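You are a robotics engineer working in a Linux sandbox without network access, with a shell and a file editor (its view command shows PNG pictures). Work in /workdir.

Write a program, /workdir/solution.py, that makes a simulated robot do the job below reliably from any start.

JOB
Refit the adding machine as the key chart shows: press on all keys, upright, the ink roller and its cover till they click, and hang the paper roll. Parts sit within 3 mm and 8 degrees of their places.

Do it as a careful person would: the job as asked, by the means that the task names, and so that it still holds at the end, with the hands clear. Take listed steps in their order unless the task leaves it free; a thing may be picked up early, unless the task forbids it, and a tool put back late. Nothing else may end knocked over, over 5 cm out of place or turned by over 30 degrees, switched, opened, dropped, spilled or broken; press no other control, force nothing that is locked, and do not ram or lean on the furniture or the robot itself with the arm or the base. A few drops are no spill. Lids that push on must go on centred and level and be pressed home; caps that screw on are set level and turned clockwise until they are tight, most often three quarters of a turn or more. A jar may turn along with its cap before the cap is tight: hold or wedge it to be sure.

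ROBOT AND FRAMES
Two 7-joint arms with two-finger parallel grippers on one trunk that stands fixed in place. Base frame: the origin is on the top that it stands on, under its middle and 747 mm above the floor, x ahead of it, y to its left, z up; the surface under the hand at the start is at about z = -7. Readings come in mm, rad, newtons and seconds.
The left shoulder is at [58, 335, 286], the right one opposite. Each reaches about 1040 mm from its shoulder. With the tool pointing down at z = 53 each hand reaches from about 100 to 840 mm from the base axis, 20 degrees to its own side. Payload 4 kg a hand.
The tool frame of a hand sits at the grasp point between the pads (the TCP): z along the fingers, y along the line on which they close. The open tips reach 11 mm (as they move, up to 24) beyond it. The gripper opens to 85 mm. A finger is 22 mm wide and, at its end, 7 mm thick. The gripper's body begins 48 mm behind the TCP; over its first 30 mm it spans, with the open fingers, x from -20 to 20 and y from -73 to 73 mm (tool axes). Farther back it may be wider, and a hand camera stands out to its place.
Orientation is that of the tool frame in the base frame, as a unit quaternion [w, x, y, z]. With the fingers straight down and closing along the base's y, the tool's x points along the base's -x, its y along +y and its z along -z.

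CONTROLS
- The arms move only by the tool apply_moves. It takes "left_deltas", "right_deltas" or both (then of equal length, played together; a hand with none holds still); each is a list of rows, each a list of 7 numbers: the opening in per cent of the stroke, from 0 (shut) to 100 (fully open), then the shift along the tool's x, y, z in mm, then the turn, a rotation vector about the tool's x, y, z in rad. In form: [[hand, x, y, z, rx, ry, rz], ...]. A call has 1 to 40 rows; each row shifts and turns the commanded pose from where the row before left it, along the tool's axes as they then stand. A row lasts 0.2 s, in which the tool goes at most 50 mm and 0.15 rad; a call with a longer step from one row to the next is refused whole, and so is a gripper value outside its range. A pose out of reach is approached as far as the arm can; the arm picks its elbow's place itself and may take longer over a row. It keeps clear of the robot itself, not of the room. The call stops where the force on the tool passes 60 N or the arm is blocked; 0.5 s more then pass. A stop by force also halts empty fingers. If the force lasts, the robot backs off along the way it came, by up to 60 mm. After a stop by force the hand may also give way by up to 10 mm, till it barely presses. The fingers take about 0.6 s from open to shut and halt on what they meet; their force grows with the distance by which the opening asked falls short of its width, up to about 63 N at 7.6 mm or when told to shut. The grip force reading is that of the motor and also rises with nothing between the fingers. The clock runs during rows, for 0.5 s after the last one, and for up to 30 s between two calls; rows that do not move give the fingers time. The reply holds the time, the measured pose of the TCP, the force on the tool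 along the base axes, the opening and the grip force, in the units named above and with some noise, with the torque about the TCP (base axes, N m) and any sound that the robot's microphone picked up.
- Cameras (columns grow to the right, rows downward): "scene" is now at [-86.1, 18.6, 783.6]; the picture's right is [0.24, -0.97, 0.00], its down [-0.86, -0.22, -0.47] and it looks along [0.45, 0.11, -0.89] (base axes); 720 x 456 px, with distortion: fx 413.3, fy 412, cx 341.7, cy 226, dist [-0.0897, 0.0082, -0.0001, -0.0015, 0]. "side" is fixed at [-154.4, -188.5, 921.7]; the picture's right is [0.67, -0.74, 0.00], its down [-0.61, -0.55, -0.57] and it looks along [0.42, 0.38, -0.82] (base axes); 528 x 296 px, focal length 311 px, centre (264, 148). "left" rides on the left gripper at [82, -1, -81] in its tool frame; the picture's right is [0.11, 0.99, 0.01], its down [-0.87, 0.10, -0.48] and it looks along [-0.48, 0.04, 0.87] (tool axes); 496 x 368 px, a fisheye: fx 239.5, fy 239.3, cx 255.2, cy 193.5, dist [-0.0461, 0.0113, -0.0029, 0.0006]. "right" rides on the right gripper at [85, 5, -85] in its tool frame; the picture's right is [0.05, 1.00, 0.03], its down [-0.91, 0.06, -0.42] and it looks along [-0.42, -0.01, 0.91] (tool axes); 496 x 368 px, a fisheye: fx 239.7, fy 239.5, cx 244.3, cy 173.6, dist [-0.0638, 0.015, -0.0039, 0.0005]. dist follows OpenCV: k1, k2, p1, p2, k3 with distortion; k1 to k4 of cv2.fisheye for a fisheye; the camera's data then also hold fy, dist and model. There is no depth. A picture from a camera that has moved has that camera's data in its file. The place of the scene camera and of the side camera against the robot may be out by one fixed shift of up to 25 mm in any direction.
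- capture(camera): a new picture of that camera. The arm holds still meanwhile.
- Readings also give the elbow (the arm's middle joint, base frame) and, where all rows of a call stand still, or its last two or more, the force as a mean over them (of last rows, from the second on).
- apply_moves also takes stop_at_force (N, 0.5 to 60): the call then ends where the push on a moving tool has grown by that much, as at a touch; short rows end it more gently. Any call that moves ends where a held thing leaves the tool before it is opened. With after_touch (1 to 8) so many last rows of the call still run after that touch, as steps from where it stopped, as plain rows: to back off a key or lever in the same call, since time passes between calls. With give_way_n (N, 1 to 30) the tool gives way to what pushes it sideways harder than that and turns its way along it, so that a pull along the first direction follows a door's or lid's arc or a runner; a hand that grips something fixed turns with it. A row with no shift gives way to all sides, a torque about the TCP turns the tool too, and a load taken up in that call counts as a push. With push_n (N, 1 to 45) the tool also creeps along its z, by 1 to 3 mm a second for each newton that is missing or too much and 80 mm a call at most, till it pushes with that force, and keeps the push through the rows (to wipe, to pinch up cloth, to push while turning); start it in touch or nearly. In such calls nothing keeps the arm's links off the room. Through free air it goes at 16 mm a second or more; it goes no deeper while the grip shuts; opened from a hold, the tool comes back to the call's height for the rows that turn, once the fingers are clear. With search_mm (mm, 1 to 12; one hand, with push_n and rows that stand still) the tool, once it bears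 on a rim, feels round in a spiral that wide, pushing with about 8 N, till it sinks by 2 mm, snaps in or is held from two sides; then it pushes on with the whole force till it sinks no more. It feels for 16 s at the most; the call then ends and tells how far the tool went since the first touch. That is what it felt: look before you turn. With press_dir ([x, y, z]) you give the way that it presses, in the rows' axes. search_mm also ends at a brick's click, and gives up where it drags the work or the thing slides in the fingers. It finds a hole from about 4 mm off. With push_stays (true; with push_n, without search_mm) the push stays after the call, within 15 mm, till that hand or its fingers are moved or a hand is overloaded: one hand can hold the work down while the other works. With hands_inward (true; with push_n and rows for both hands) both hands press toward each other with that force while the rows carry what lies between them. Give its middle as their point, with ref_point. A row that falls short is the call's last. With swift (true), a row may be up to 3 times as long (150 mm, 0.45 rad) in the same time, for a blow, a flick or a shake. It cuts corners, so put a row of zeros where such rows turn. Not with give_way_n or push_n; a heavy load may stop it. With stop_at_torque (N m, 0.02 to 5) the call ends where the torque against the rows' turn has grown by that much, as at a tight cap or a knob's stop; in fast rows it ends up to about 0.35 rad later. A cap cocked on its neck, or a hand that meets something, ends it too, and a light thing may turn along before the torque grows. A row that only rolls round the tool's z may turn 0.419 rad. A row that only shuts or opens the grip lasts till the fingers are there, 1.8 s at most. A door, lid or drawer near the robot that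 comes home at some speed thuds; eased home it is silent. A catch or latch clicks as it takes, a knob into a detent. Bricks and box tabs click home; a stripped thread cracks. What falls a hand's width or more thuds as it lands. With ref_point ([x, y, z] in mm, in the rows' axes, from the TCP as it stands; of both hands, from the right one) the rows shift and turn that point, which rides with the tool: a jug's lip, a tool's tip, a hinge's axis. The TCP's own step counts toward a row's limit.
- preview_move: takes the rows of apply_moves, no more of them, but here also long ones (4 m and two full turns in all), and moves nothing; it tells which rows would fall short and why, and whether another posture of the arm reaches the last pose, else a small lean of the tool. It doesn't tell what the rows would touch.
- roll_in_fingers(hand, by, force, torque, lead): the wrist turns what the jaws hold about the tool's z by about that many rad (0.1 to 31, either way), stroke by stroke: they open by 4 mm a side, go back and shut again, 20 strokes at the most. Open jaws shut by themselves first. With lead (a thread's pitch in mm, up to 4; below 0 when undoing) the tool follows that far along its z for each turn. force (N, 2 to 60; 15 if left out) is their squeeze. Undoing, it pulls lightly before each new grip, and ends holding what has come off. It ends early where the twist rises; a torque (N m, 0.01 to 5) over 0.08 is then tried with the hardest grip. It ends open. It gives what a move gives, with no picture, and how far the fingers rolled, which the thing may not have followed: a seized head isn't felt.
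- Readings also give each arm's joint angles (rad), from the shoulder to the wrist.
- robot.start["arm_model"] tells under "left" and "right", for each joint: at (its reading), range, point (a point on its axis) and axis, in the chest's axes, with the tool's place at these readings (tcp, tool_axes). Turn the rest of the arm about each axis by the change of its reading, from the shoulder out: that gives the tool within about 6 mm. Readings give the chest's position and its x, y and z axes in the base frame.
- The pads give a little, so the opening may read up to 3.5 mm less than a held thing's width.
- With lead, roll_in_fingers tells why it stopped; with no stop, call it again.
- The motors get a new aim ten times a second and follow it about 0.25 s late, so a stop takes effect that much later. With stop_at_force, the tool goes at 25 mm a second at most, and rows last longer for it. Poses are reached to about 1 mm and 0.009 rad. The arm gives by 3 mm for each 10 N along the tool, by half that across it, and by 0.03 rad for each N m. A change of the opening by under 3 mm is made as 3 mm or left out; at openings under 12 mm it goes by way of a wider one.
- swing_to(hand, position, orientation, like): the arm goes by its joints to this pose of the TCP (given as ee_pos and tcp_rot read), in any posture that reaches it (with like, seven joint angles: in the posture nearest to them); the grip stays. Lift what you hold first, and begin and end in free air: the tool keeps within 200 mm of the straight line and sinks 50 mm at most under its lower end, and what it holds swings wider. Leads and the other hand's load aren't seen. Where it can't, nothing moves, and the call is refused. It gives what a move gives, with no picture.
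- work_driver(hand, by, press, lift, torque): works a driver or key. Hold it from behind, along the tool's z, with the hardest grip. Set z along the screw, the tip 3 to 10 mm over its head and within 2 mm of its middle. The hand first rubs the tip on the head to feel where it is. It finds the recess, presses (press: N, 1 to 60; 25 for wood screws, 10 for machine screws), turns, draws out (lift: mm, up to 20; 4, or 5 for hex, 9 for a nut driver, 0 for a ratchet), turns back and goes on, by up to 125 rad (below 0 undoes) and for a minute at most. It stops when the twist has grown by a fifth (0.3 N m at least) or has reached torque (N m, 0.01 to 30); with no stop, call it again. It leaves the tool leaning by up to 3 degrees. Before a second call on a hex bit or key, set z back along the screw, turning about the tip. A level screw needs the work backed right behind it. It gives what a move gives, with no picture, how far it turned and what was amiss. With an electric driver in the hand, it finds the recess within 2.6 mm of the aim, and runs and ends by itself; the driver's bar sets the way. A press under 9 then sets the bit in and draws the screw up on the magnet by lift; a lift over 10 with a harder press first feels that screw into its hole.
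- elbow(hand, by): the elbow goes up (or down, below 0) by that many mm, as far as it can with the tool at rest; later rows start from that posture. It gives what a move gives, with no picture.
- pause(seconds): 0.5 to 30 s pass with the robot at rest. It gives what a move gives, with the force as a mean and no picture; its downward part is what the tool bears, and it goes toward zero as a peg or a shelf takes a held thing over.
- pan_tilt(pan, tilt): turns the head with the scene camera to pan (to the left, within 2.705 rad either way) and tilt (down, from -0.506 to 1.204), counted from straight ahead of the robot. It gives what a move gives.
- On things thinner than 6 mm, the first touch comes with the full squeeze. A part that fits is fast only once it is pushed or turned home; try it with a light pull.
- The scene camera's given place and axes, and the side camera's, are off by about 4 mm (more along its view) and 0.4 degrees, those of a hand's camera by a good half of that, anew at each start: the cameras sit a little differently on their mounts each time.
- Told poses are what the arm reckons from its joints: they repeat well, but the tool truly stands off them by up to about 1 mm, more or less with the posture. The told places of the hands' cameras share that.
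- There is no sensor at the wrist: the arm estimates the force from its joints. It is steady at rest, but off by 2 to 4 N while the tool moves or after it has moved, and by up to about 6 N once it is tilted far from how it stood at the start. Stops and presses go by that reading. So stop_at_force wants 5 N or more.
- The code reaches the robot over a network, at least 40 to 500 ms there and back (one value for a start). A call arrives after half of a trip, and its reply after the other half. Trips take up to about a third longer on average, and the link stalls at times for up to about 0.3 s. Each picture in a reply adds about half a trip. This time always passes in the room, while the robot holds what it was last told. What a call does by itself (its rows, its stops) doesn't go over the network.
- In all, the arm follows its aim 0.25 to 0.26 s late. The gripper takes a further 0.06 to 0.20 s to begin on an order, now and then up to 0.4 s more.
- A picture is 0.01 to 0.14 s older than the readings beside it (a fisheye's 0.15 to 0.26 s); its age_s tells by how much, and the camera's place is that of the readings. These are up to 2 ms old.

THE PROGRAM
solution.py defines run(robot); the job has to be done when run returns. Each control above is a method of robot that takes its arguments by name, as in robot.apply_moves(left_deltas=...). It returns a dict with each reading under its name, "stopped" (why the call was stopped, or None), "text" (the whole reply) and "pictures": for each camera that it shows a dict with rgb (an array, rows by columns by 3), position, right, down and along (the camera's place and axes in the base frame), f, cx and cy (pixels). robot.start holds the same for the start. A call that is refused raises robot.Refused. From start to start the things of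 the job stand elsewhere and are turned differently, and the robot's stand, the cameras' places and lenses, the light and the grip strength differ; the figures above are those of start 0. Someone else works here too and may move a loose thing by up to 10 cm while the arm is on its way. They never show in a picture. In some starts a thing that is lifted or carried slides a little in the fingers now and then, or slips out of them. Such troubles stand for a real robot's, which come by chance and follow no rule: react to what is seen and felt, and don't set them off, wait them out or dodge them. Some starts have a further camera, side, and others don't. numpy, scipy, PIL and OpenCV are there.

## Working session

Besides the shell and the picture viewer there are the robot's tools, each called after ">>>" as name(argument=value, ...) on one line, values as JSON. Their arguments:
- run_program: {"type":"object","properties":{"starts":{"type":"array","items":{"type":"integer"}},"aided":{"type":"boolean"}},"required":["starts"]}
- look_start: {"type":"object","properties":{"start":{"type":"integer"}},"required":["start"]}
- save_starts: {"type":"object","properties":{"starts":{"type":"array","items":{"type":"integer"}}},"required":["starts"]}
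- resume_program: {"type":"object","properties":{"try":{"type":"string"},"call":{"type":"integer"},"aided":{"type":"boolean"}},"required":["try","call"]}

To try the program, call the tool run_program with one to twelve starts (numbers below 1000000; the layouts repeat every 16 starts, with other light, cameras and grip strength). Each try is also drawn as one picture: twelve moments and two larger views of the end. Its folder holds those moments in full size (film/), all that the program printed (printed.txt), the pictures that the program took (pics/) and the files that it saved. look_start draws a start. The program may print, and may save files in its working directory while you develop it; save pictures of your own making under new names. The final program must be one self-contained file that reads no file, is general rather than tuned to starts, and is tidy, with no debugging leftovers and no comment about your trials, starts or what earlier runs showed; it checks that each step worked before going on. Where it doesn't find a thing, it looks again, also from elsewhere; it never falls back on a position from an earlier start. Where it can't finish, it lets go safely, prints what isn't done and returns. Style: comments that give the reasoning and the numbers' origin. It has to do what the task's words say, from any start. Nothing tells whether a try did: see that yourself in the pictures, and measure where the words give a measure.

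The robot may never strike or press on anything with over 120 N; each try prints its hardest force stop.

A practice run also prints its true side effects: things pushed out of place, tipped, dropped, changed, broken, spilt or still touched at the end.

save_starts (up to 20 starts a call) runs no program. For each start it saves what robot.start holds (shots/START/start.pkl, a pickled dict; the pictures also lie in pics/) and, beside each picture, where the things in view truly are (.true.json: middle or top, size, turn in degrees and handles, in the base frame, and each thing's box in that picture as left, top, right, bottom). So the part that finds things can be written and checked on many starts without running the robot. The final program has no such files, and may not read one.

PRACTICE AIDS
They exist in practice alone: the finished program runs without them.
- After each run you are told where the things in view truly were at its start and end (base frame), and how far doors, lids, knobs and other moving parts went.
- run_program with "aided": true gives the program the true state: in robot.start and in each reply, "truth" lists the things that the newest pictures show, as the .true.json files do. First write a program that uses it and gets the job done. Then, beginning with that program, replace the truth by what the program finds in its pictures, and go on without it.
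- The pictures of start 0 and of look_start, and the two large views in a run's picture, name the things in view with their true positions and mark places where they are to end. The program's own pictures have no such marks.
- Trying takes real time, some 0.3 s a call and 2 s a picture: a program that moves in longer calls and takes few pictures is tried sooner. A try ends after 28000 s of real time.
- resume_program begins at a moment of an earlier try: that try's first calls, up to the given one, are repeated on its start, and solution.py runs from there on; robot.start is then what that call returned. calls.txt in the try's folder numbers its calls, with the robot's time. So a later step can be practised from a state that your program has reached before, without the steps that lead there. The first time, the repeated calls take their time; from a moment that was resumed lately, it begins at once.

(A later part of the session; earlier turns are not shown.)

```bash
    """The turn with which a held part is best set on the desk: as nearly upright as the hand can lean."""
    def cost(way):
        tool = way @ hold.tool[:3, :3]
        lean = math.atan2(tool[2, 0], -tool[2, 2])
        return abs(tool[2, 1]) > 0.5 or not -0.75 < lean < 1.0, turns_left(hold.part, way), abs(lean)
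    return min(CUBE_TURNS, key=cost)


def is_direct(hold):
    """Whether a part is held straight from its top, as it has to be to go onto the machine."""
    return hold.tool[2, 2] < -0.99


def clear_of(hold):
    """How far the hand has to draw back for the fingers to be off the part."""
    return max(handling(hold.part).depth, 0.6 * hold.part.size.min() * bool(hold.lean)) + 6


# ----------------------------------------------------------------------------
# Getting about and looking
# ----------------------------------------------------------------------------
CRUISE = 140.0      # the TCP's height over the desk at which a held key clears the forks by 15 mm
ROLLS = np.arange(-2.8, 2.81, 0.4)


class Scout:
    """Moves the hands about, one at a time, and keeps track of where things are."""

    def __init__(self, robot):
        self.robot = robot
        self.left, self.right = self.arms = [Arm(robot, side) for side in ("left", "right")]
        self.arm = None         # the one at work; the other is parked
        self.load = None        # its hold on what it carries
        self.desk = self.machine = None
        self.layout, self.parts, self.sightings = {}, {}, []

    def unwind(self, arm):
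        """The first and third joints creep against each other as the arm works; a swing sets them back."""
        if abs(arm.joints[2]) > 0.6:
            bearing, *_, roll = arm.polar(arm.tool, arm.joints)
            aloft = arm.from_polar([bearing, 330, 380, 0, 0, np.clip(roll, -2.6, 2.6)])
            if self.desk:
                aloft = arm.from_polar([np.clip(bearing, -0.3, 0.3), 330, 300, 0, 0, np.clip(roll, -2.6, 2.6)])
                self.travel(aloft)
            arm.unfold(aloft)

    def park(self, arm):
        side = np.sign(arm.shoulder[1])
        self.unwind(arm)
        arm.follow(arm.route(arm.from_polar([0.5 * side, 270, 330, 0, 0, -0.8 * side]), 330))

    def use(self, arm):
        if self.arm not in (arm, None):
            self.park(self.arm)
        self.arm = arm
        self.unwind(arm)

    def travel(self, goal, height=CRUISE):
        """Takes the hand to a pose by way of a height over the desk, or higher if something is in the way."""
        arm, desk = self.arm, self.desk
        if arm.posture(goal) is None:
            raise Setback(f"a pose is out of the {arm.side} arm's reach")
        gap = max(arm.gap, arm.opening)
        least = min(6, desk.room(arm.tool, gap) - 1, desk.room(goal, gap) - 1)
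        routes = []
        for rise in (0, 60, 140, 220):
            route = arm.route(goal, desk.level + height + rise)
            routes.append((min(desk.room(tool, gap) for tool in route), route))
            if routes[-1][0] >= least:
                break
        arm.follow(max(routes, key=lambda option: option[0])[1])
        arm.reach(goal, 4.0)

    def is_cramped(self, tool):
        """Whether the hand comes so near the arm's own foot that the robot may refuse the pose."""
        return min(norm((point - self.arm.shoulder)[:2]) for point in place(tool, [[0, 0, 0], [85, 0, -85]])) < 200

    def allowed(self, poses):
        return not self.is_cramped(poses[-1]) or self.arm.can_follow(
            self.arm.route(poses[0], self.desk.level + CRUISE) + poses[1:])

    def carried(self, view):
        """The boxes that cover what the hand holds in a view."""
        if not self.load:
            return []
        part, frame = self.load.part, view.tool @ inverse(self.load.tool)
        return [Box(frame, np.ptp(part.corners(np.eye(4)), axis=0) + 5)]

    def look_at(self, spot, distance, ahead=0.0, roll=None, apart=()):
        """A view of a spot from a distance above it. With ahead, the spot lies that far toward the fingers.

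        The view is from another direction than those of the views named under apart.
        """
        arm, desk = self.arm, self.desk
        if not self.load:
            arm.opening = STROKE
        roll = arm.sense * arm.joints[6] if roll is None else roll
        outward, options = turn(Z * heading(spot - arm.shoulder)), []
        for angle, lean, extra in itertools.product([roll, *ROLLS], np.arange(-0.3, 0.75, 0.15), (0, 25, 50, 90)):
            axes = outward @ turn(Y * lean) @ turn(Z * angle) @ FINGERS_DOWN
            tool = pose(spot - axes @ (arm.mount[:3, 3] * [1, 0, 1] + [-ahead, 0, distance + extra]), axes)
            sight = unit(place(tool, arm.mount[:3, 3]) - spot)
            if sight[2] > 0.5 and all(norm(sight - unit(view.eye - spot)) > 0.28 for view in apart):
                options.append((0.3 * abs(angle - roll) + 4 * abs(lean) + extra / 50, tool))
        for _, tool in sorted(options, key=lambda option: option[0]):
            # The fingertips stay above everything that lies about, wherever that may have been moved.
            high = place(tool, hand_points(round(arm.opening))[0])[:, 2].min() > max(desk.level + 62, spot[2] + 30)
            if high and arm.posture(tool) is not None and desk.room(tool, arm.opening) > 8 and self.allowed([tool]):
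                self.travel(tool, 0 if norm((arm.tool[:3, 3] - spot)[:2]) < 120 else CRUISE)
                return arm.look()
        raise Setback(f"the {arm.side} hand finds no place to look from")

    # --- The machine ---

    def overview(self):
        """Finds the machine and reads the chart with the head's camera."""
        for pan, tilt in ((0.15, 1.05), (0.35, 0.95), (-0.1, 0.95), (0.15, 0.8)):
            self.robot.pan_tilt(pan=pan, tilt=tilt)
            self.robot.pause(seconds=0.5)
            view = View(self.robot.capture(camera="scene")["pictures"]["scene"])
            score, machine = spot(Machine(), view, X * 330, 300, np.arange(0, 360, 5) * DEG, (0.95, 1.03), 4.0)
            chart = Chart.find(view)
            self.layout, legible = chart.read(view)
            log("overview", score, legible, machine.frame[:3, 3])  #DEV
            if score > 0.33 and legible > 0.75:
                self.machine, self.desk = machine, Desk(machine, chart, self.arms)
                return
        raise Setback("the machine and its chart were not found")

    def calibrate(self):
        """Measures the machine and the working hand's camera."""
        arm, machine = self.arm, self.machine
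        side, before = np.sign(arm.shoulder[1]), machine.frame[:3, 3]
        finger_views = []
        for roll in (0.3 * side, -0.6 * side):      # there the fingers show against wood
            self.travel(arm.from_polar([-0.15 * side, 330, 170, 0, 0, roll]))
            finger_views.append(arm.look())
        # Two heights at one roll give the scale; the other rolls tell how the camera is turned.
        views = []
        for distance, roll in ((330, -2.4), (160, -2.4), (200, -0.8), (200, 0.8)):
            views.append(self.look_at(place(machine.frame, [0, -20, STEM_TOP]), distance, 55, roll * side))
            if len(views) == 1:
                machine.frame = machine.seek(views[0], 130, 30 * DEG, [machine.scale]).frame
        measured = copy.copy(machine)
        arm.mount = calibrate(measured, views, finger_views)
        machine.frame, machine.scale = measured.frame, measured.scale
        arm.tints = machine.tints(views)
        log("calibrated", arm.side, machine.frame[:3, 3], heading(machine.frame[:3, 0]) / DEG, machine.scale * 267, arm.mount[:3, 3] - arm.told_mount[:3, 3], *arm.tints, calibrate.debug)  #DEV
        # The head's camera is off by one shift of up to 25 mm, for the chart as for the machine.
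        if not self.parts and norm(machine.frame[:3, 3] - before) < 35:
            self.desk.chart.frame = shifted(self.desk.chart.frame, machine.frame[:3, 3] - before)
        self.parts = self.parts or catalogue(machine.scale)
        for view in (*finger_views, *views[1:]):
            view.tints = arm.tints
            self.desk.note(view)

    def follow_machine(self, view):
        """Corrects the machine's pose by a view. Tells whether it was seen where it was expected."""
        before = self.machine.frame
        support = self.machine.track(view, self.carried(view))
        log("  track", support, self.machine.frame[:3, 3] - before[:3, 3], gap_between(before, self.machine.frame)[1] / DEG)  #DEV
        if support < 0.33:
            self.machine.frame = before
        return support >= 0.33

    def find_machine(self):
        """Finds the machine again after it has been moved: from high up, then from near."""
        machine, before = self.machine, self.machine.frame
        for roll in (None, -1.6, 1.6):
            for distance, span, play in ((330, 130, 30 * DEG), (230, 12, 2.5 * DEG)):
                view = self.look_at(place(machine.frame, [0, 0, STEM_TOP]), distance, 15, roll)
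                machine.frame = machine.seek(view, span, play, [machine.scale], self.carried(view)).frame
            if self.follow_machine(view):
                log("machine moved", machine.frame[:3, 3] - before[:3, 3], gap_between(before, machine.frame)[1] / DEG)  #DEV
                return
            machine.frame = before
        raise Setback("the machine was not found again")

    # --- The parts ---

    def loose_parts(self):
        return [part for part in self.parts.values() if part not in self.machine.fitted]

    def scan(self, view, middle, radius):
        """Enters a view in the map, and returns the loose parts that it shows round a point."""
        desk, machine, parts = self.desk, self.machine, self.loose_parts()
        desk.note(view)
        middle = np.array([*middle[:2], desk.level])
        blockers = [*desk.solids(), *machine.part_boxes()]
        found = (spot_parts(view, parts, middle + Z * BOARD / 2, radius, blockers)
                 + spot_strays(view, parts, middle + Z * desk.HEIGHT, radius, blockers))
        found = [seen for seen, astray in zip(found, desk.on_fixtures([seen.spot for seen in found]))
                 if not astray or seen.score > 0.85]
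        # What has fallen on the machine shows among its own pale parts, or hides a fitted key's legend.
        top = machine.box(0, 17, 46, (170, 244, 0.1))
        if top.distance(middle) < radius + 46:
            pale = [part.box(machine.frame @ seat).grown(1.5) for part, seat in machine.fitted.items()
                    if not part.glyph or likeness(part, machine.frame @ seat, view) > 0.6]
            pale += [machine.shape("display").grown(1)]
            found += [seen for seen in spot_strays(view, parts, middle + Z * 46 * machine.scale, radius, pale)
                      if top.distance(seen.spot) < 1]
        return distinct(found)

    def search(self, spot, roll=None):
        """Looks round a spot. Returns the sightings that are new."""
        view = self.look_at(np.array([*spot[:2], self.desk.level]), 260, 65, roll)
        found = self.scan(view, spot, 190)
        new = [seen for seen in found if all(norm(seen.spot - old.spot) > 12 for old in self.sightings)]
        self.sightings = distinct(self.sightings + found)
        return new

    def survey(self, turned=0.0):
        """Looks over the working arm's half of the desk, in two rings round its foot."""
        arm = self.arm
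        side = np.sign(arm.shoulder[1])
        for bearing, radius in ((-1.0, 300), (-0.45, 370), (0.05, 380), (0.4, 390), (0.7, 220), (1.2, 110), (-0.4, 140)):
            try:
                self.search(arm.shoulder + radius * turn(Z * side * bearing)[:, 0], -side * (2.4 - turned))
            except Setback as setback:
                say(f"One look was left out: {setback}.")
            self.desk.find_walls()
        log("survey", [(s.part.name, round(float(s.score), 2), *s.spot.round().astype(int).tolist()) for s in self.sightings])  #DEV

    def inspect(self, sighting):
        """Measures what lies at a sighting from close by. Returns the result and the eye of the top view."""
        desk, machine, paint = self.desk, self.machine, paint_of(sighting.part)
        distance = max(desk.level + 160 - sighting.spot[2], 135)
        top = self.look_at(sighting.spot, distance, 8 + 0.3 * sighting.part.size.max())
        near = [seen for seen in self.scan(top, sighting.spot, 25) if paint_of(seen.part) == paint]
        if not near:
            raise Missing(f"the {sighting.part.name} is not where it was seen")
        seen = max(near, key=lambda other: other.score - norm(other.spot - sighting.spot) / 50)
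        alike = [part for part in self.loose_parts()
                 if paint_of(part) == paint and bool(part.glyph) == bool(seen.part.glyph)]
        on_machine = machine.shape("deck").distance(seen.spot - 25 * Z) < 8 and seen.spot[2] > desk.level + 35
        groups = [[box for box in boxes if box.distance(seen.spot) < 45]
                  for boxes in (machine.stems(), machine.part_boxes(), [machine.shape("display")])]
        gauge = Gauge([top], desk.solids(), [group for group in groups if group and on_machine])
        found = None
        if seen.part.glyph and seen.score > 0.6:
            gauge.views.append(self.look_at(seen.spot, distance, 85, apart=[top]))
            if paint_share(gauge.views[1], seen.part, seen.spot) < 0.1:
                raise Missing(f"the {seen.part.name} has been moved")
            found = gauge.upright_key(seen, [key for key in alike if kind(key) == kind(seen.part)])
        if not found or found.score < Sighting.SURE:
            rolls = np.array([2.4, 0.8, -0.8, -2.4]) * np.copysign(1, self.arm.sense * self.arm.joints[6])
            gauge.views = [top]
            for roll in rolls:
                try:
                    gauge.views.append(self.look_at(seen.spot, distance, 125, roll, gauge.views))
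                except Setback:
                    if len(gauge.views) < 3:
                        raise
            found = gauge.any_way_up(seen, alike)
            log("  ways", getattr(Gauge, "debug", None))  #DEV
        mark(top, "seen", found.part, found.frame, len(gauge.views))  #DEV
        log("seen", found.part.name, seen.score, found.score, found.spot - Z * desk.level, heading(found.frame[:3, 0]) / DEG, "tilt", math.acos(np.clip(found.frame[2, 2], -1, 1)) / DEG)  #DEV
        if found.score < Sighting.SURE:
            raise Missing(f"the {seen.part.name} did not show in all views")
        return found, top.eye
EOF
cat > src/j_job.py <<'EOF'


# ----------------------------------------------------------------------------
# The job
# ----------------------------------------------------------------------------
# Where the middles of the seated parts lie in the machine's frame at scale 1; the heights are found by touch.
KEY_HEIGHT = 40.4
SEATS = {"ink roller": (0, 96, 61.4), "cover": (0, 96, 60.9), "paper roll": (0, 160.2, 70.8)}


class Job(Scout):
    """Fetches the parts one by one and fits them."""

    def __init__(self, robot):
        super().__init__(robot)
        self.failures, self.tried_grasps, self.slides = [], [], collections.Counter()
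        # A refused call, or a fit that a poor picture leaves without a solution, is a setback like any other.
        self.mishaps = (Setback, robot.Refused, ValueError, cv2.error)

    # --- Planning ---

    def seats(self, part):
        """The poses in the machine's frame at which a part sits right. Some look the same turned round."""
        if part.glyph:
            column, row = self.layout[part.name]
            middle, ways = [(column - 2) * PITCH, -row * PITCH, KEY_HEIGHT], {"0": 2, "point": 4}.get(part.name, 1)
        else:
            middle, ways = SEATS[part.name], 2
        spins = np.arange(-0.6, 0.61, 0.15) if isinstance(part, Roll) else [0]
        return [pose(self.machine.scale * np.array(middle), turn(Z * 2 * math.pi * way / ways) @ turn(X * spin))
                for way in range(ways) for spin in spins]

    def best_seat(self, arm, hold):
        """The cost and the seat at which an arm best puts a part that it holds in this way, or None."""
        options = []
        for seat in self.seats(hold.part) if is_direct(hold) else []:
            tool = self.machine.frame @ seat @ hold.tool
            # The machine may yet shift a little, so the pose has to be in reach with some to spare.
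            outward = 3 * unit((tool[:3, 3] - arm.shoulder) * [1, 1, 0])
            if all(arm.posture(shifted(tool, shift)) is not None for shift in (outward, -outward, 70 * Z)):
                room = self.desk.room(shifted(tool, 2 * Z), hold.width + 5)
                if room > -4:
                    options.append((0.3 * max(0, 4 - room) + norm(tool[:2, 2]), seat))
        return min(options, key=lambda option: option[0], default=None)

    def can_fit(self, arm, part):
        return any(self.best_seat(arm, hold) for hold in holds(part, leans=[0]))

    def arm_for(self, sighting):
        """Each arm keeps out of the other's side, where that one is parked."""
        def cost(arm):
            radius = norm((sighting.spot - arm.shoulder)[:2])
            strays = abs(sighting.spot[1] - arm.shoulder[1]) > 560 or radius > 600
            return strays, not self.can_fit(arm, sighting.part), radius < 250, radius
        return min(self.arms, key=cost)

    def plan(self, seen, eye):
        """The ways to pick a part up, the best first. The costs weigh room against lean, detours and turning."""
        arm, part, machine = self.arm, seen.part, self.machine
        relief = self.desk.relief(part.box(seen.frame).grown(2.5), eye)
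        boxes = [box for box in (*machine.stems(), *machine.part_boxes()) if box.distance(seen.spot) < 60]
        grasps = []
        for hold, play in itertools.product(holds(part, seen.frame), (9, 5)):
            tool = seen.frame @ hold.tool
            joints = arm.posture(tool)
            if joints is None or arm.posture(tool @ pose(-50 * Z)) is None:
                continue
            room = min(self.desk.room(tool @ pose(-back * Z), hold.width + play, relief, boxes) for back in (0, 20))
            seat = self.best_seat(arm, hold)
            cost = (max(0, 4 - room) ** 2 / 3 + (9 - play) / 4 + hold.width / 30 + 4 * min(abs(hold.lean), 0.72)
                    + 2 * abs(tool[2, 1]) + 0.2 * abs(joints[6] - arm.joints[6])
                    + (seat[0] if seat else 5 + 8 * (0 < turns_left(part, seen.frame) <= turns_left(part, rest_for(hold)))))
            cost += 4 * sum(np.all(np.array(gap_between(tool, tried)) < [15, 0.3]) for tried in self.tried_grasps)
            grasps.append(Grasp(cost, hold, tool, hold.width + play))
        return sorted(grasps, key=lambda grasp: grasp.cost)

    def failed_at(self, spot):
        return sum(norm((spot - other)[:2]) < 15 for other in self.failures)

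    # --- Picking up ---

    def is_holding(self):
        """The pads give by up to 3.5 mm; empty jaws go on to the opening asked."""
        return self.load is not None and self.arm.gap > max(self.arm.opening + 0.8, self.load.width - 4)

    def pick(self, seen, eye):
        arm, part = self.arm, seen.part
        # A cramped part waits till its neighbours are gone; each failure makes it put up with less room.
        grasps = [grasp for grasp in self.plan(seen, eye) if grasp.cost < 12 + 12 * self.failed_at(seen.spot)]
        grasp = next((grasp for grasp in grasps[:20] if self.allowed([grasp.tool @ pose(-50 * Z), grasp.tool])), None)
        if grasp is None:
            raise Setback(f"there is no room yet to grip the {part.name}")
        hold = grasp.hold
        log("grasp", grasp.cost, hold.width, grasp.opening, "lean", hold.lean, arm.polar(grasp.tool, arm.posture(grasp.tool)))  #DEV
        self.tried_grasps.append(grasp.tool)
        arm.opening = grasp.opening
        self.travel(grasp.tool @ pose(-(clear_of(hold) + 40) * Z), arm.tool[2, 3] - self.desk.level + 13)
        if arm.feel(grasp.tool @ pose(-clear_of(hold) * Z), step=5):
            raise Setback(f"the hand met something above the {part.name}")
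        arm.rest()
        self.check_place(seen, arm.look())
        if arm.feel(grasp.tool):
            # Just short of its depth, a fingertip has only met the board beside the part.
            arm.rest()
            log("  short", (inverse(grasp.tool) @ arm.tool)[:3, 3])  #DEV
            if gap_between(arm.tool, grasp.tool)[0] > 2.5:
                raise Setback(f"the hand met something beside the {part.name}")
        else:
            arm.rest()
            arm.reach(grasp.tool, 0.5)
        # The pads centre the part between them and square it up; along them it stays where it is.
        error = (inverse(grasp.tool) @ arm.tool)[:3, 3]
        self.load = hold._replace(tool=hold.tool @ pose(error * [1, 0, 1]))
        arm.grip(hold.width - handling(part).squeeze)
        log("  gap", arm.gap, hold.width, arm.reply[arm.side + "_gripper_force"], error)  #DEV
        if not self.is_holding() or arm.gap > hold.width + 2.2:
            self.release()
            raise Missing(f"the fingers did not close on the {part.name}")
        lift = unit(Z + uppermost(seen.frame, part.size)[0][:3, 2])
        if seen.spot[2] > self.desk.level + 35 and arm.feel(shifted(arm.tool, 12 * lift), 15):
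            self.release()
            raise Setback(f"the {part.name} is stuck")
        if not arm.move([shifted(arm.tool, 30 * lift)], step=10, still=0):
            raise Setback(arm.reply["stopped"])
        self.desk.cells[self.desk.around(seen.spot, part.size[:2].min() / 2)] = self.desk.BARE

    def check_place(self, seen, view):
        """Checks that a part still lies between the fingers: no place near by may match the picture clearly better."""
        shifts = plane_grid(np.eye(4), 17, 17, 1.0).reshape(-1, 3)
        scores = contour_match(view, seen.part, seen.frame, [shifted(seen.frame, shift) for shift in shifts])
        there = scores[norm(shifts) < 2.3 + 0.5 * self.failed_at(seen.spot)].max()
        log("  there", there, scores.max() - there, shifts[scores.argmax()], bool(mark(view, "pre", seen.part, seen.frame)))  #DEV
        if there < max(0.3, scores.max() - 0.15):
            raise Missing(f"the {seen.part.name} has been moved")

    def check_hold(self, view):
        """Checks that the part has not slid along the pads or swung between them."""
        part, frame = self.load.part, view.tool @ inverse(self.load.tool)
        if not self.is_holding():
            raise Setback(f"the {part.name} slipped out")
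        pads = view.tool @ pose(Z * (tip_reach(self.load.width) - 3))
        slides = np.array(list(itertools.product(np.arange(-8, 9) * 0.75, np.arange(-2, 9) * 0.75, np.arange(-3, 4) / 10)))
        frames = [pads @ pose([x, 0, z], turn(Y * swing)) @ inverse(pads) @ frame for x, z, swing in slides]
        scores = contour_match(view, part, frame, frames)
        gain = scores.max() - scores[np.all(np.abs(slides) < [0.8, 1.6, 0.01], 1)].max()
        log("  hold", gain, slides[scores.argmax()], bool(mark(view, "held", part, frame)))  #DEV
        # If it seems to slide time after time, the picture misleads, and the touch at the seat has to tell.
        if gain > 0.15 and self.slides[part] < 2:
            self.slides[part] += 1
            raise Setback(f"the {part.name} slid in the fingers")

    # --- Putting down ---

    def release(self):
        """Opens the fingers a little and draws them back off the part."""
        hold, self.load = self.load, None
        self.arm.grip(max(hold.width, self.arm.gap) + 5)
        self.arm.move([self.arm.tool @ pose(-(clear_of(hold) + 4) * Z)], step=10)

    def landing(self, shunned):
        """A pose on a clear spot for the held part, from which an arm that can fit it takes it straight from above."""
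        arm, desk, hold = self.arm, self.desk, self.load
        taker = next((other for other in (arm, *self.arms) if self.can_fit(other, hold.part)), arm)
        way = rest_for(hold)
        size = np.abs(way @ hold.part.size)
        spots, clear = desk.clearings()
        clear = np.minimum(clear, self.machine.shape("deck").distance(spots) - 10)
        usable = clear > size[:2].max() / 2 + 4
        for user in (arm, taker):
            radii = norm((spots - user.shoulder)[:, :2])
            usable &= (radii > 275) & (radii < 560) & (np.abs(spots[:, 1] - user.shoulder[1]) < 540)
        for spot in (*shunned, *self.failures, *(seen.spot for seen in self.sightings)):
            usable &= norm((spots - spot)[:, :2]) > 30
        costs = (norm(spots - arm.tool[:3, 3]) + norm(spots - self.machine.frame[:3, 3])
                 - 25 * np.minimum(clear, size[:2].max() / 2 + 30))
        relief = desk.relief()
        facing = heading(arm.tool[:3, 1]) - heading(way @ hold.tool[:3, 1])
        for spot, angle in itertools.product(spots[usable][np.argsort(costs[usable])], sorted(ROLLS, key=abs)):
            frame = pose(spot + Z * size[2] / 2, turn(Z * (facing + angle)) @ way)
            tool = frame @ hold.tool
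            if (all(arm.posture(other) is not None for other in (tool, shifted(tool, 60 * Z), tool @ pose(-30 * Z)))
                    and not self.is_cramped(tool) and desk.room(tool, hold.width + 5, relief) > 3):
                return frame
        raise Setback(f"there is no free spot for the {hold.part.name}")

    def set_down(self):
        """Sets the held part flat on the desk, to be gripped anew."""
        arm, desk, hold = self.arm, self.desk, self.load
        shunned, radius = [], hold.part.size.max() / 2
        for _ in range(4):
            frame = self.landing(shunned)
            tool, spot = frame @ hold.tool, frame[:3, 3]
            shunned.append(spot)
            self.travel(shifted(tool, 60 * Z), CRUISE + radius)
            view = arm.look()
            desk.seen_from[desk.around(spot, radius + 20)] = np.inf
            desk.note(view, [box.grown(5) for box in self.carried(view)])
            if np.mean(desk.cells[desk.around(spot, radius + 8)] == desk.TAKEN) > 0.06 * len(shunned):
                continue
            arm.reach(shifted(tool, 30 * Z))
            touched = arm.feel(shifted(tool, -10 * Z), 7)
            arm.rest()
            log("set down", hold.part.name, touched, arm.tool[:3, 3] - tool[:3, 3], spot, turns_left(hold.part, frame))  #DEV
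            if not self.is_holding():
                raise Setback(f"the {hold.part.name} slipped out")
            if touched and arm.tool[2, 3] < tool[2, 3] + BOARD + 6:
                self.sightings.append(Sighting(1.1, hold.part, arm.tool @ inverse(hold.tool)))
                desk.cells[desk.around(spot, radius)] = desk.TAKEN
                self.release()
                return
        raise Setback(f"the {hold.part.name} did not come down on the desk")

    def bring(self):
        """Carries the held part to just above its seat, by sight. Returns the seat."""
        arm, machine, hold = self.arm, self.machine, self.load
        low = min(hold.part.size[2], 28) + 5
        for _ in range(3):
            _, seat = self.best_seat(arm, hold) or (None, None)
            if seat is None:
                raise Setback(f"the seat of the {hold.part.name} is out of the {arm.side} arm's reach")
            for height in (max(low + 30, CRUISE - (seat @ hold.tool)[2, 3]), low):
                self.travel(machine.frame @ shifted(seat, Z * height) @ hold.tool, CRUISE if height > low else 0)
                view = arm.look()
                self.check_hold(view)
                if not self.follow_machine(view):
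                    break
            else:
                return seat
            self.find_machine()
        raise Setback("the machine does not show clearly past the hand")

    def fit(self):
        """Sets the held part on its seat and presses it home."""
        arm, machine, hold = self.arm, self.machine, self.load
        part, seat = hold.part, self.bring()
        home, entry, clicks = machine.frame @ seat @ hold.tool, handling(part).entry, arm.clicks
        arm.reach(shifted(home, Z * (entry + 3)), 0.4)
        touched = arm.feel(shifted(home, -10 * Z), 6 if isinstance(part, Roll) else 10, step=2)
        arm.rest()
        proud = arm.tool[2, 3] - home[2, 3]
        log("  landed", part.name, touched, arm.tool[:3, 3] - home[:3, 3], arm.force, arm.clicks - clicks, arm.gap)  #DEV
        # A part that stands 6 mm proud rests on top of its stem, peg or plinth, or beside the forks' notches.
        if not touched or not self.is_holding() or (proud > 6 and arm.clicks == clicks):
            raise Setback(f"the {part.name} did not go onto its seat")
        self.release()
        if not isinstance(part, Roll):
            self.press(part, seat, proud, clicks)
        machine.fitted[part] = seat

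    def press(self, part, seat, proud, clicks):
        """Presses a part with the shut fingertips, harder each time, till it clicks."""
        arm = self.arm
        arm.grip(0)
        axes = turn(swing_between(arm.tool[:3, 2], -Z)) @ arm.tool[:3, :3]
        home = pose((self.machine.frame @ seat @ part.top)[:3, 3] + Z * tip_reach(0), axes)
        arm.reach(shifted(home, Z * (proud + 4)), 1.0)
        for force in (15, 28, 40, 50):      # the fits take up to 42 N, and the arm gives by 3 mm for each 10 N
            touched = arm.feel(shifted(home, -Z * (8 + force / 2.5)), force, step=2)
            log("  press", force, touched, arm.tool[:3, 3] - home[:3, 3], arm.clicks - clicks)  #DEV
            if arm.clicks > clicks or not touched or arm.tool[2, 3] > home[2, 3] + 6:
                break
        height = arm.tool[2, 3] - home[2, 3]
        arm.move([shifted(home, 25 * Z)], step=15, still=0)
        # Without the sound, a part that lies as low as its seat under the full force is home all the same.
        if not touched or not -4 < height < (3 if arm.clicks > clicks else 0):
            raise Lost(f"the {part.name} did not click home")

    # --- The whole ---

    def fetch(self, sighting):
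        """Takes the part at a sighting to its seat or, if it cannot be held for that, to a better spot."""
        self.sightings.remove(sighting)
        try:
            self.use(self.arm_for(sighting))
            seen, eye = self.inspect(sighting)
            sighting = seen
            if seen.part in self.due():
                self.pick(seen, eye)
                (self.fit if self.best_seat(self.arm, self.load) else self.set_down)()
            else:
                self.sightings.append(seen)
        except self.mishaps as mishap:
            say(f"Setback: {mishap}.")
            log("SETBACK", mishap, self.arm.tool[:3, 3], self.arm.gap, "" if isinstance(mishap, Setback) else traceback.format_exc())  #DEV
            self.failures.append(sighting.spot)
            if self.load or isinstance(mishap, Lost):
                self.recover(sighting.part)
            elif not isinstance(mishap, Missing):
                self.sightings.append(sighting)
                self.rise()
            elif sighting.score > Sighting.SURE:
                self.recover(sighting.part, sighting.spot)

    def rise(self):
        arm = self.arm
        if arm.tool[2, 3] < self.desk.level + CRUISE - 10:
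            back = shifted(arm.tool, 10 * Z) if self.load else arm.tool @ pose(-25 * Z)
            arm.move([back, shifted(back, Z * max(0, self.desk.level + CRUISE - back[2, 3]))], step=20)

    def recover(self, part, spot=None):
        """Sets a part down if it is still held. Otherwise looks for it round a spot, or under the hand."""
        for roll in (None, -1.6, 1.6):
            try:
                self.rise()
                if self.is_holding():
                    self.set_down()
                    return
                self.load, spot = None, self.arm.tool[:3, 3] if spot is None else spot
                new = [seen for seen in self.search(spot, roll) if paint_of(seen.part) == paint_of(part)]
                log("  new", [(s.part.name, round(float(s.score), 2), *s.spot.round().astype(int).tolist()) for s in new])  #DEV
                if new:
                    new[0].score += 1       # it is fetched next, as it may lie in the other parts' way
                    return
            except self.mishaps as mishap:
                say(f"Setback: {mishap}.")
                log("SETBACK2", mishap, self.arm.gap, "" if isinstance(mishap, Setback) else traceback.format_exc())  #DEV
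        if self.is_holding():
            raise Setback(f"the {part.name} could not be set down")
        self.load = None

    def due(self):
        """The parts of the first step that is not done: the keys, then roller, cover and roll."""
        loose = self.loose_parts()
        return [part for part in loose if part.glyph] or loose[:1]

    def next_sighting(self):
        """Sure sightings come first, then those that failed least, and the hands change over as seldom as may be."""
        kinds = {(paint_of(part), bool(part.glyph)) for part in self.due()}
        options = [seen for seen in self.sightings if (paint_of(seen.part), bool(seen.part.glyph)) in kinds
                   and self.failed_at(seen.spot) < (5 if seen.score > Sighting.SURE else 2)]
        return min(options, default=None, key=lambda seen: (
            seen.score < Sighting.SURE, self.failed_at(seen.spot) // 2, self.arm_for(seen) is not self.arm,
            self.failed_at(seen.spot), -seen.score))

    def review(self):
        """Looks at the fitted parts from above. What does not show on its seat counts as loose again."""
        machine = self.machine
        for part_of, middle in ((True, [0, -37, STEM_TOP]), (False, [0, 125, 70])):
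            doubted = [part for part in machine.fitted if bool(part.glyph) == part_of]
            for roll in (None, -1.6, 1.6):
                if doubted:
                    view = self.look_at(place(machine.frame, machine.scale * np.array(middle)), 190, 35, roll)
                    if not self.follow_machine(view):
                        self.find_machine()
                        continue
                    doubted = [part for part in doubted if not self.shows_seated(part, view)]
            for part in doubted:
                say(f"The {part.name} does not show on its seat.")
                log("SETBACK not seated", part.name)  #DEV
                self.recover(part, (machine.frame @ machine.fitted.pop(part))[:3, 3])

    def shows_seated(self, part, view):
        frame = self.machine.frame @ self.machine.fitted[part]
        log("  review", part.name, likeness(part, frame, view), bool(mark(view, "review")))  #DEV
        if part.name == "ink roller" and self.parts["cover"] in self.machine.fitted:
            return True
        return likeness(part, frame, view) > 0.6

    def prepare(self):
        for arm in self.arms:
            self.park(arm)
        self.overview()
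        for arm in (self.right, self.left):
            self.use(arm)
            for tries_left in range(3, -1, -1):
                try:
                    self.calibrate()
                    break
                except self.mishaps as mishap:
                    say(f"Setback: {mishap}.")
                    log("SETBACK", mishap)  #DEV
                    if not tries_left:
                        raise
            self.survey()

    def work(self):
        surveys = 0
        for _ in range(6 * len(self.parts)):
            if not self.due():
                return
            sighting, keys_due = self.next_sighting(), bool(self.due()[0].glyph)
            if sighting:
                self.fetch(sighting)
                if not self.due() or (keys_due and not self.due()[0].glyph):
                    self.review()
            elif surveys < 3:
                surveys += 1
                self.failures.clear()
                for arm in sorted(self.arms, key=lambda arm: arm is not self.arm):
                    self.use(arm)
                    self.find_machine()
                    self.search(self.machine.frame[:3, 3])
                    self.survey(1.6 * surveys)
            else:
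                return

    def leave(self):
        """Lets go of anything still held, low over whatever is under it, and takes the hand away."""
        if self.is_holding():
            self.arm.feel(shifted(self.arm.tool, Z * (self.desk.level - self.arm.tool[2, 3])), step=5)
            self.release()
        if self.arm:
            self.park(self.arm)

    def run(self):
        for steps in ((self.prepare, self.work), (self.leave,)):
            try:
                for step in steps:
                    step()
            except self.mishaps as mishap:
                print(f"Stopped: {mishap}.")
                log(traceback.format_exc())  #DEV
        left = [part.name for part in self.loose_parts()] if self.parts else ["everything"]
        print(f"Not fitted: {', '.join(left)}." if left else "All parts are fitted.")


def run(robot):
    robot = dev_start(robot)  #DEV
    Job(robot).run()
    dev_end(_S["job"])  #DEV
EOF
rm src/i_job.py
python - <<'EOF'
p='/workdir/src/a_base.py'; s=open(p).read()
s=s.replace('''    """A part is not where it was expected."""
''','''    """A part is not where it was expected."""


class Lost(Setback):
    """A part has left the hand without being home."""
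''')
open(p,'w').write(s)
p='/workdir/devtail.py'; s=open(p).read()
s=s.replace("def mark(view,tag,part=None,frame=None):","def say(t): log('   say',t) if 'Setback' not in t else None\ndef mark(view,tag,part=None,frame=None,count=1):").replace("pframe=frame)","pframe=frame,count=count)")
open(p,'w').write(s)
p='/workdir/build.sh'; s=open(p).read()
s=s.replace("grep -v '#DEV' >","grep -v '#DEV' | sed 's/\\bsay(/print(/' >").replace("else cat src/*.py devtail.py >","else cat src/*.py devtail.py $2 >")
open(p,'w').write(s)
EOF
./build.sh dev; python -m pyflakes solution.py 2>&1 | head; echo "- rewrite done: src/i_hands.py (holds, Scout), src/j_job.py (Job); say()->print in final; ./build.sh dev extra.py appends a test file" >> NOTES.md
```

```text
2206 solution.py
python3.13: No module named pyflakes
```

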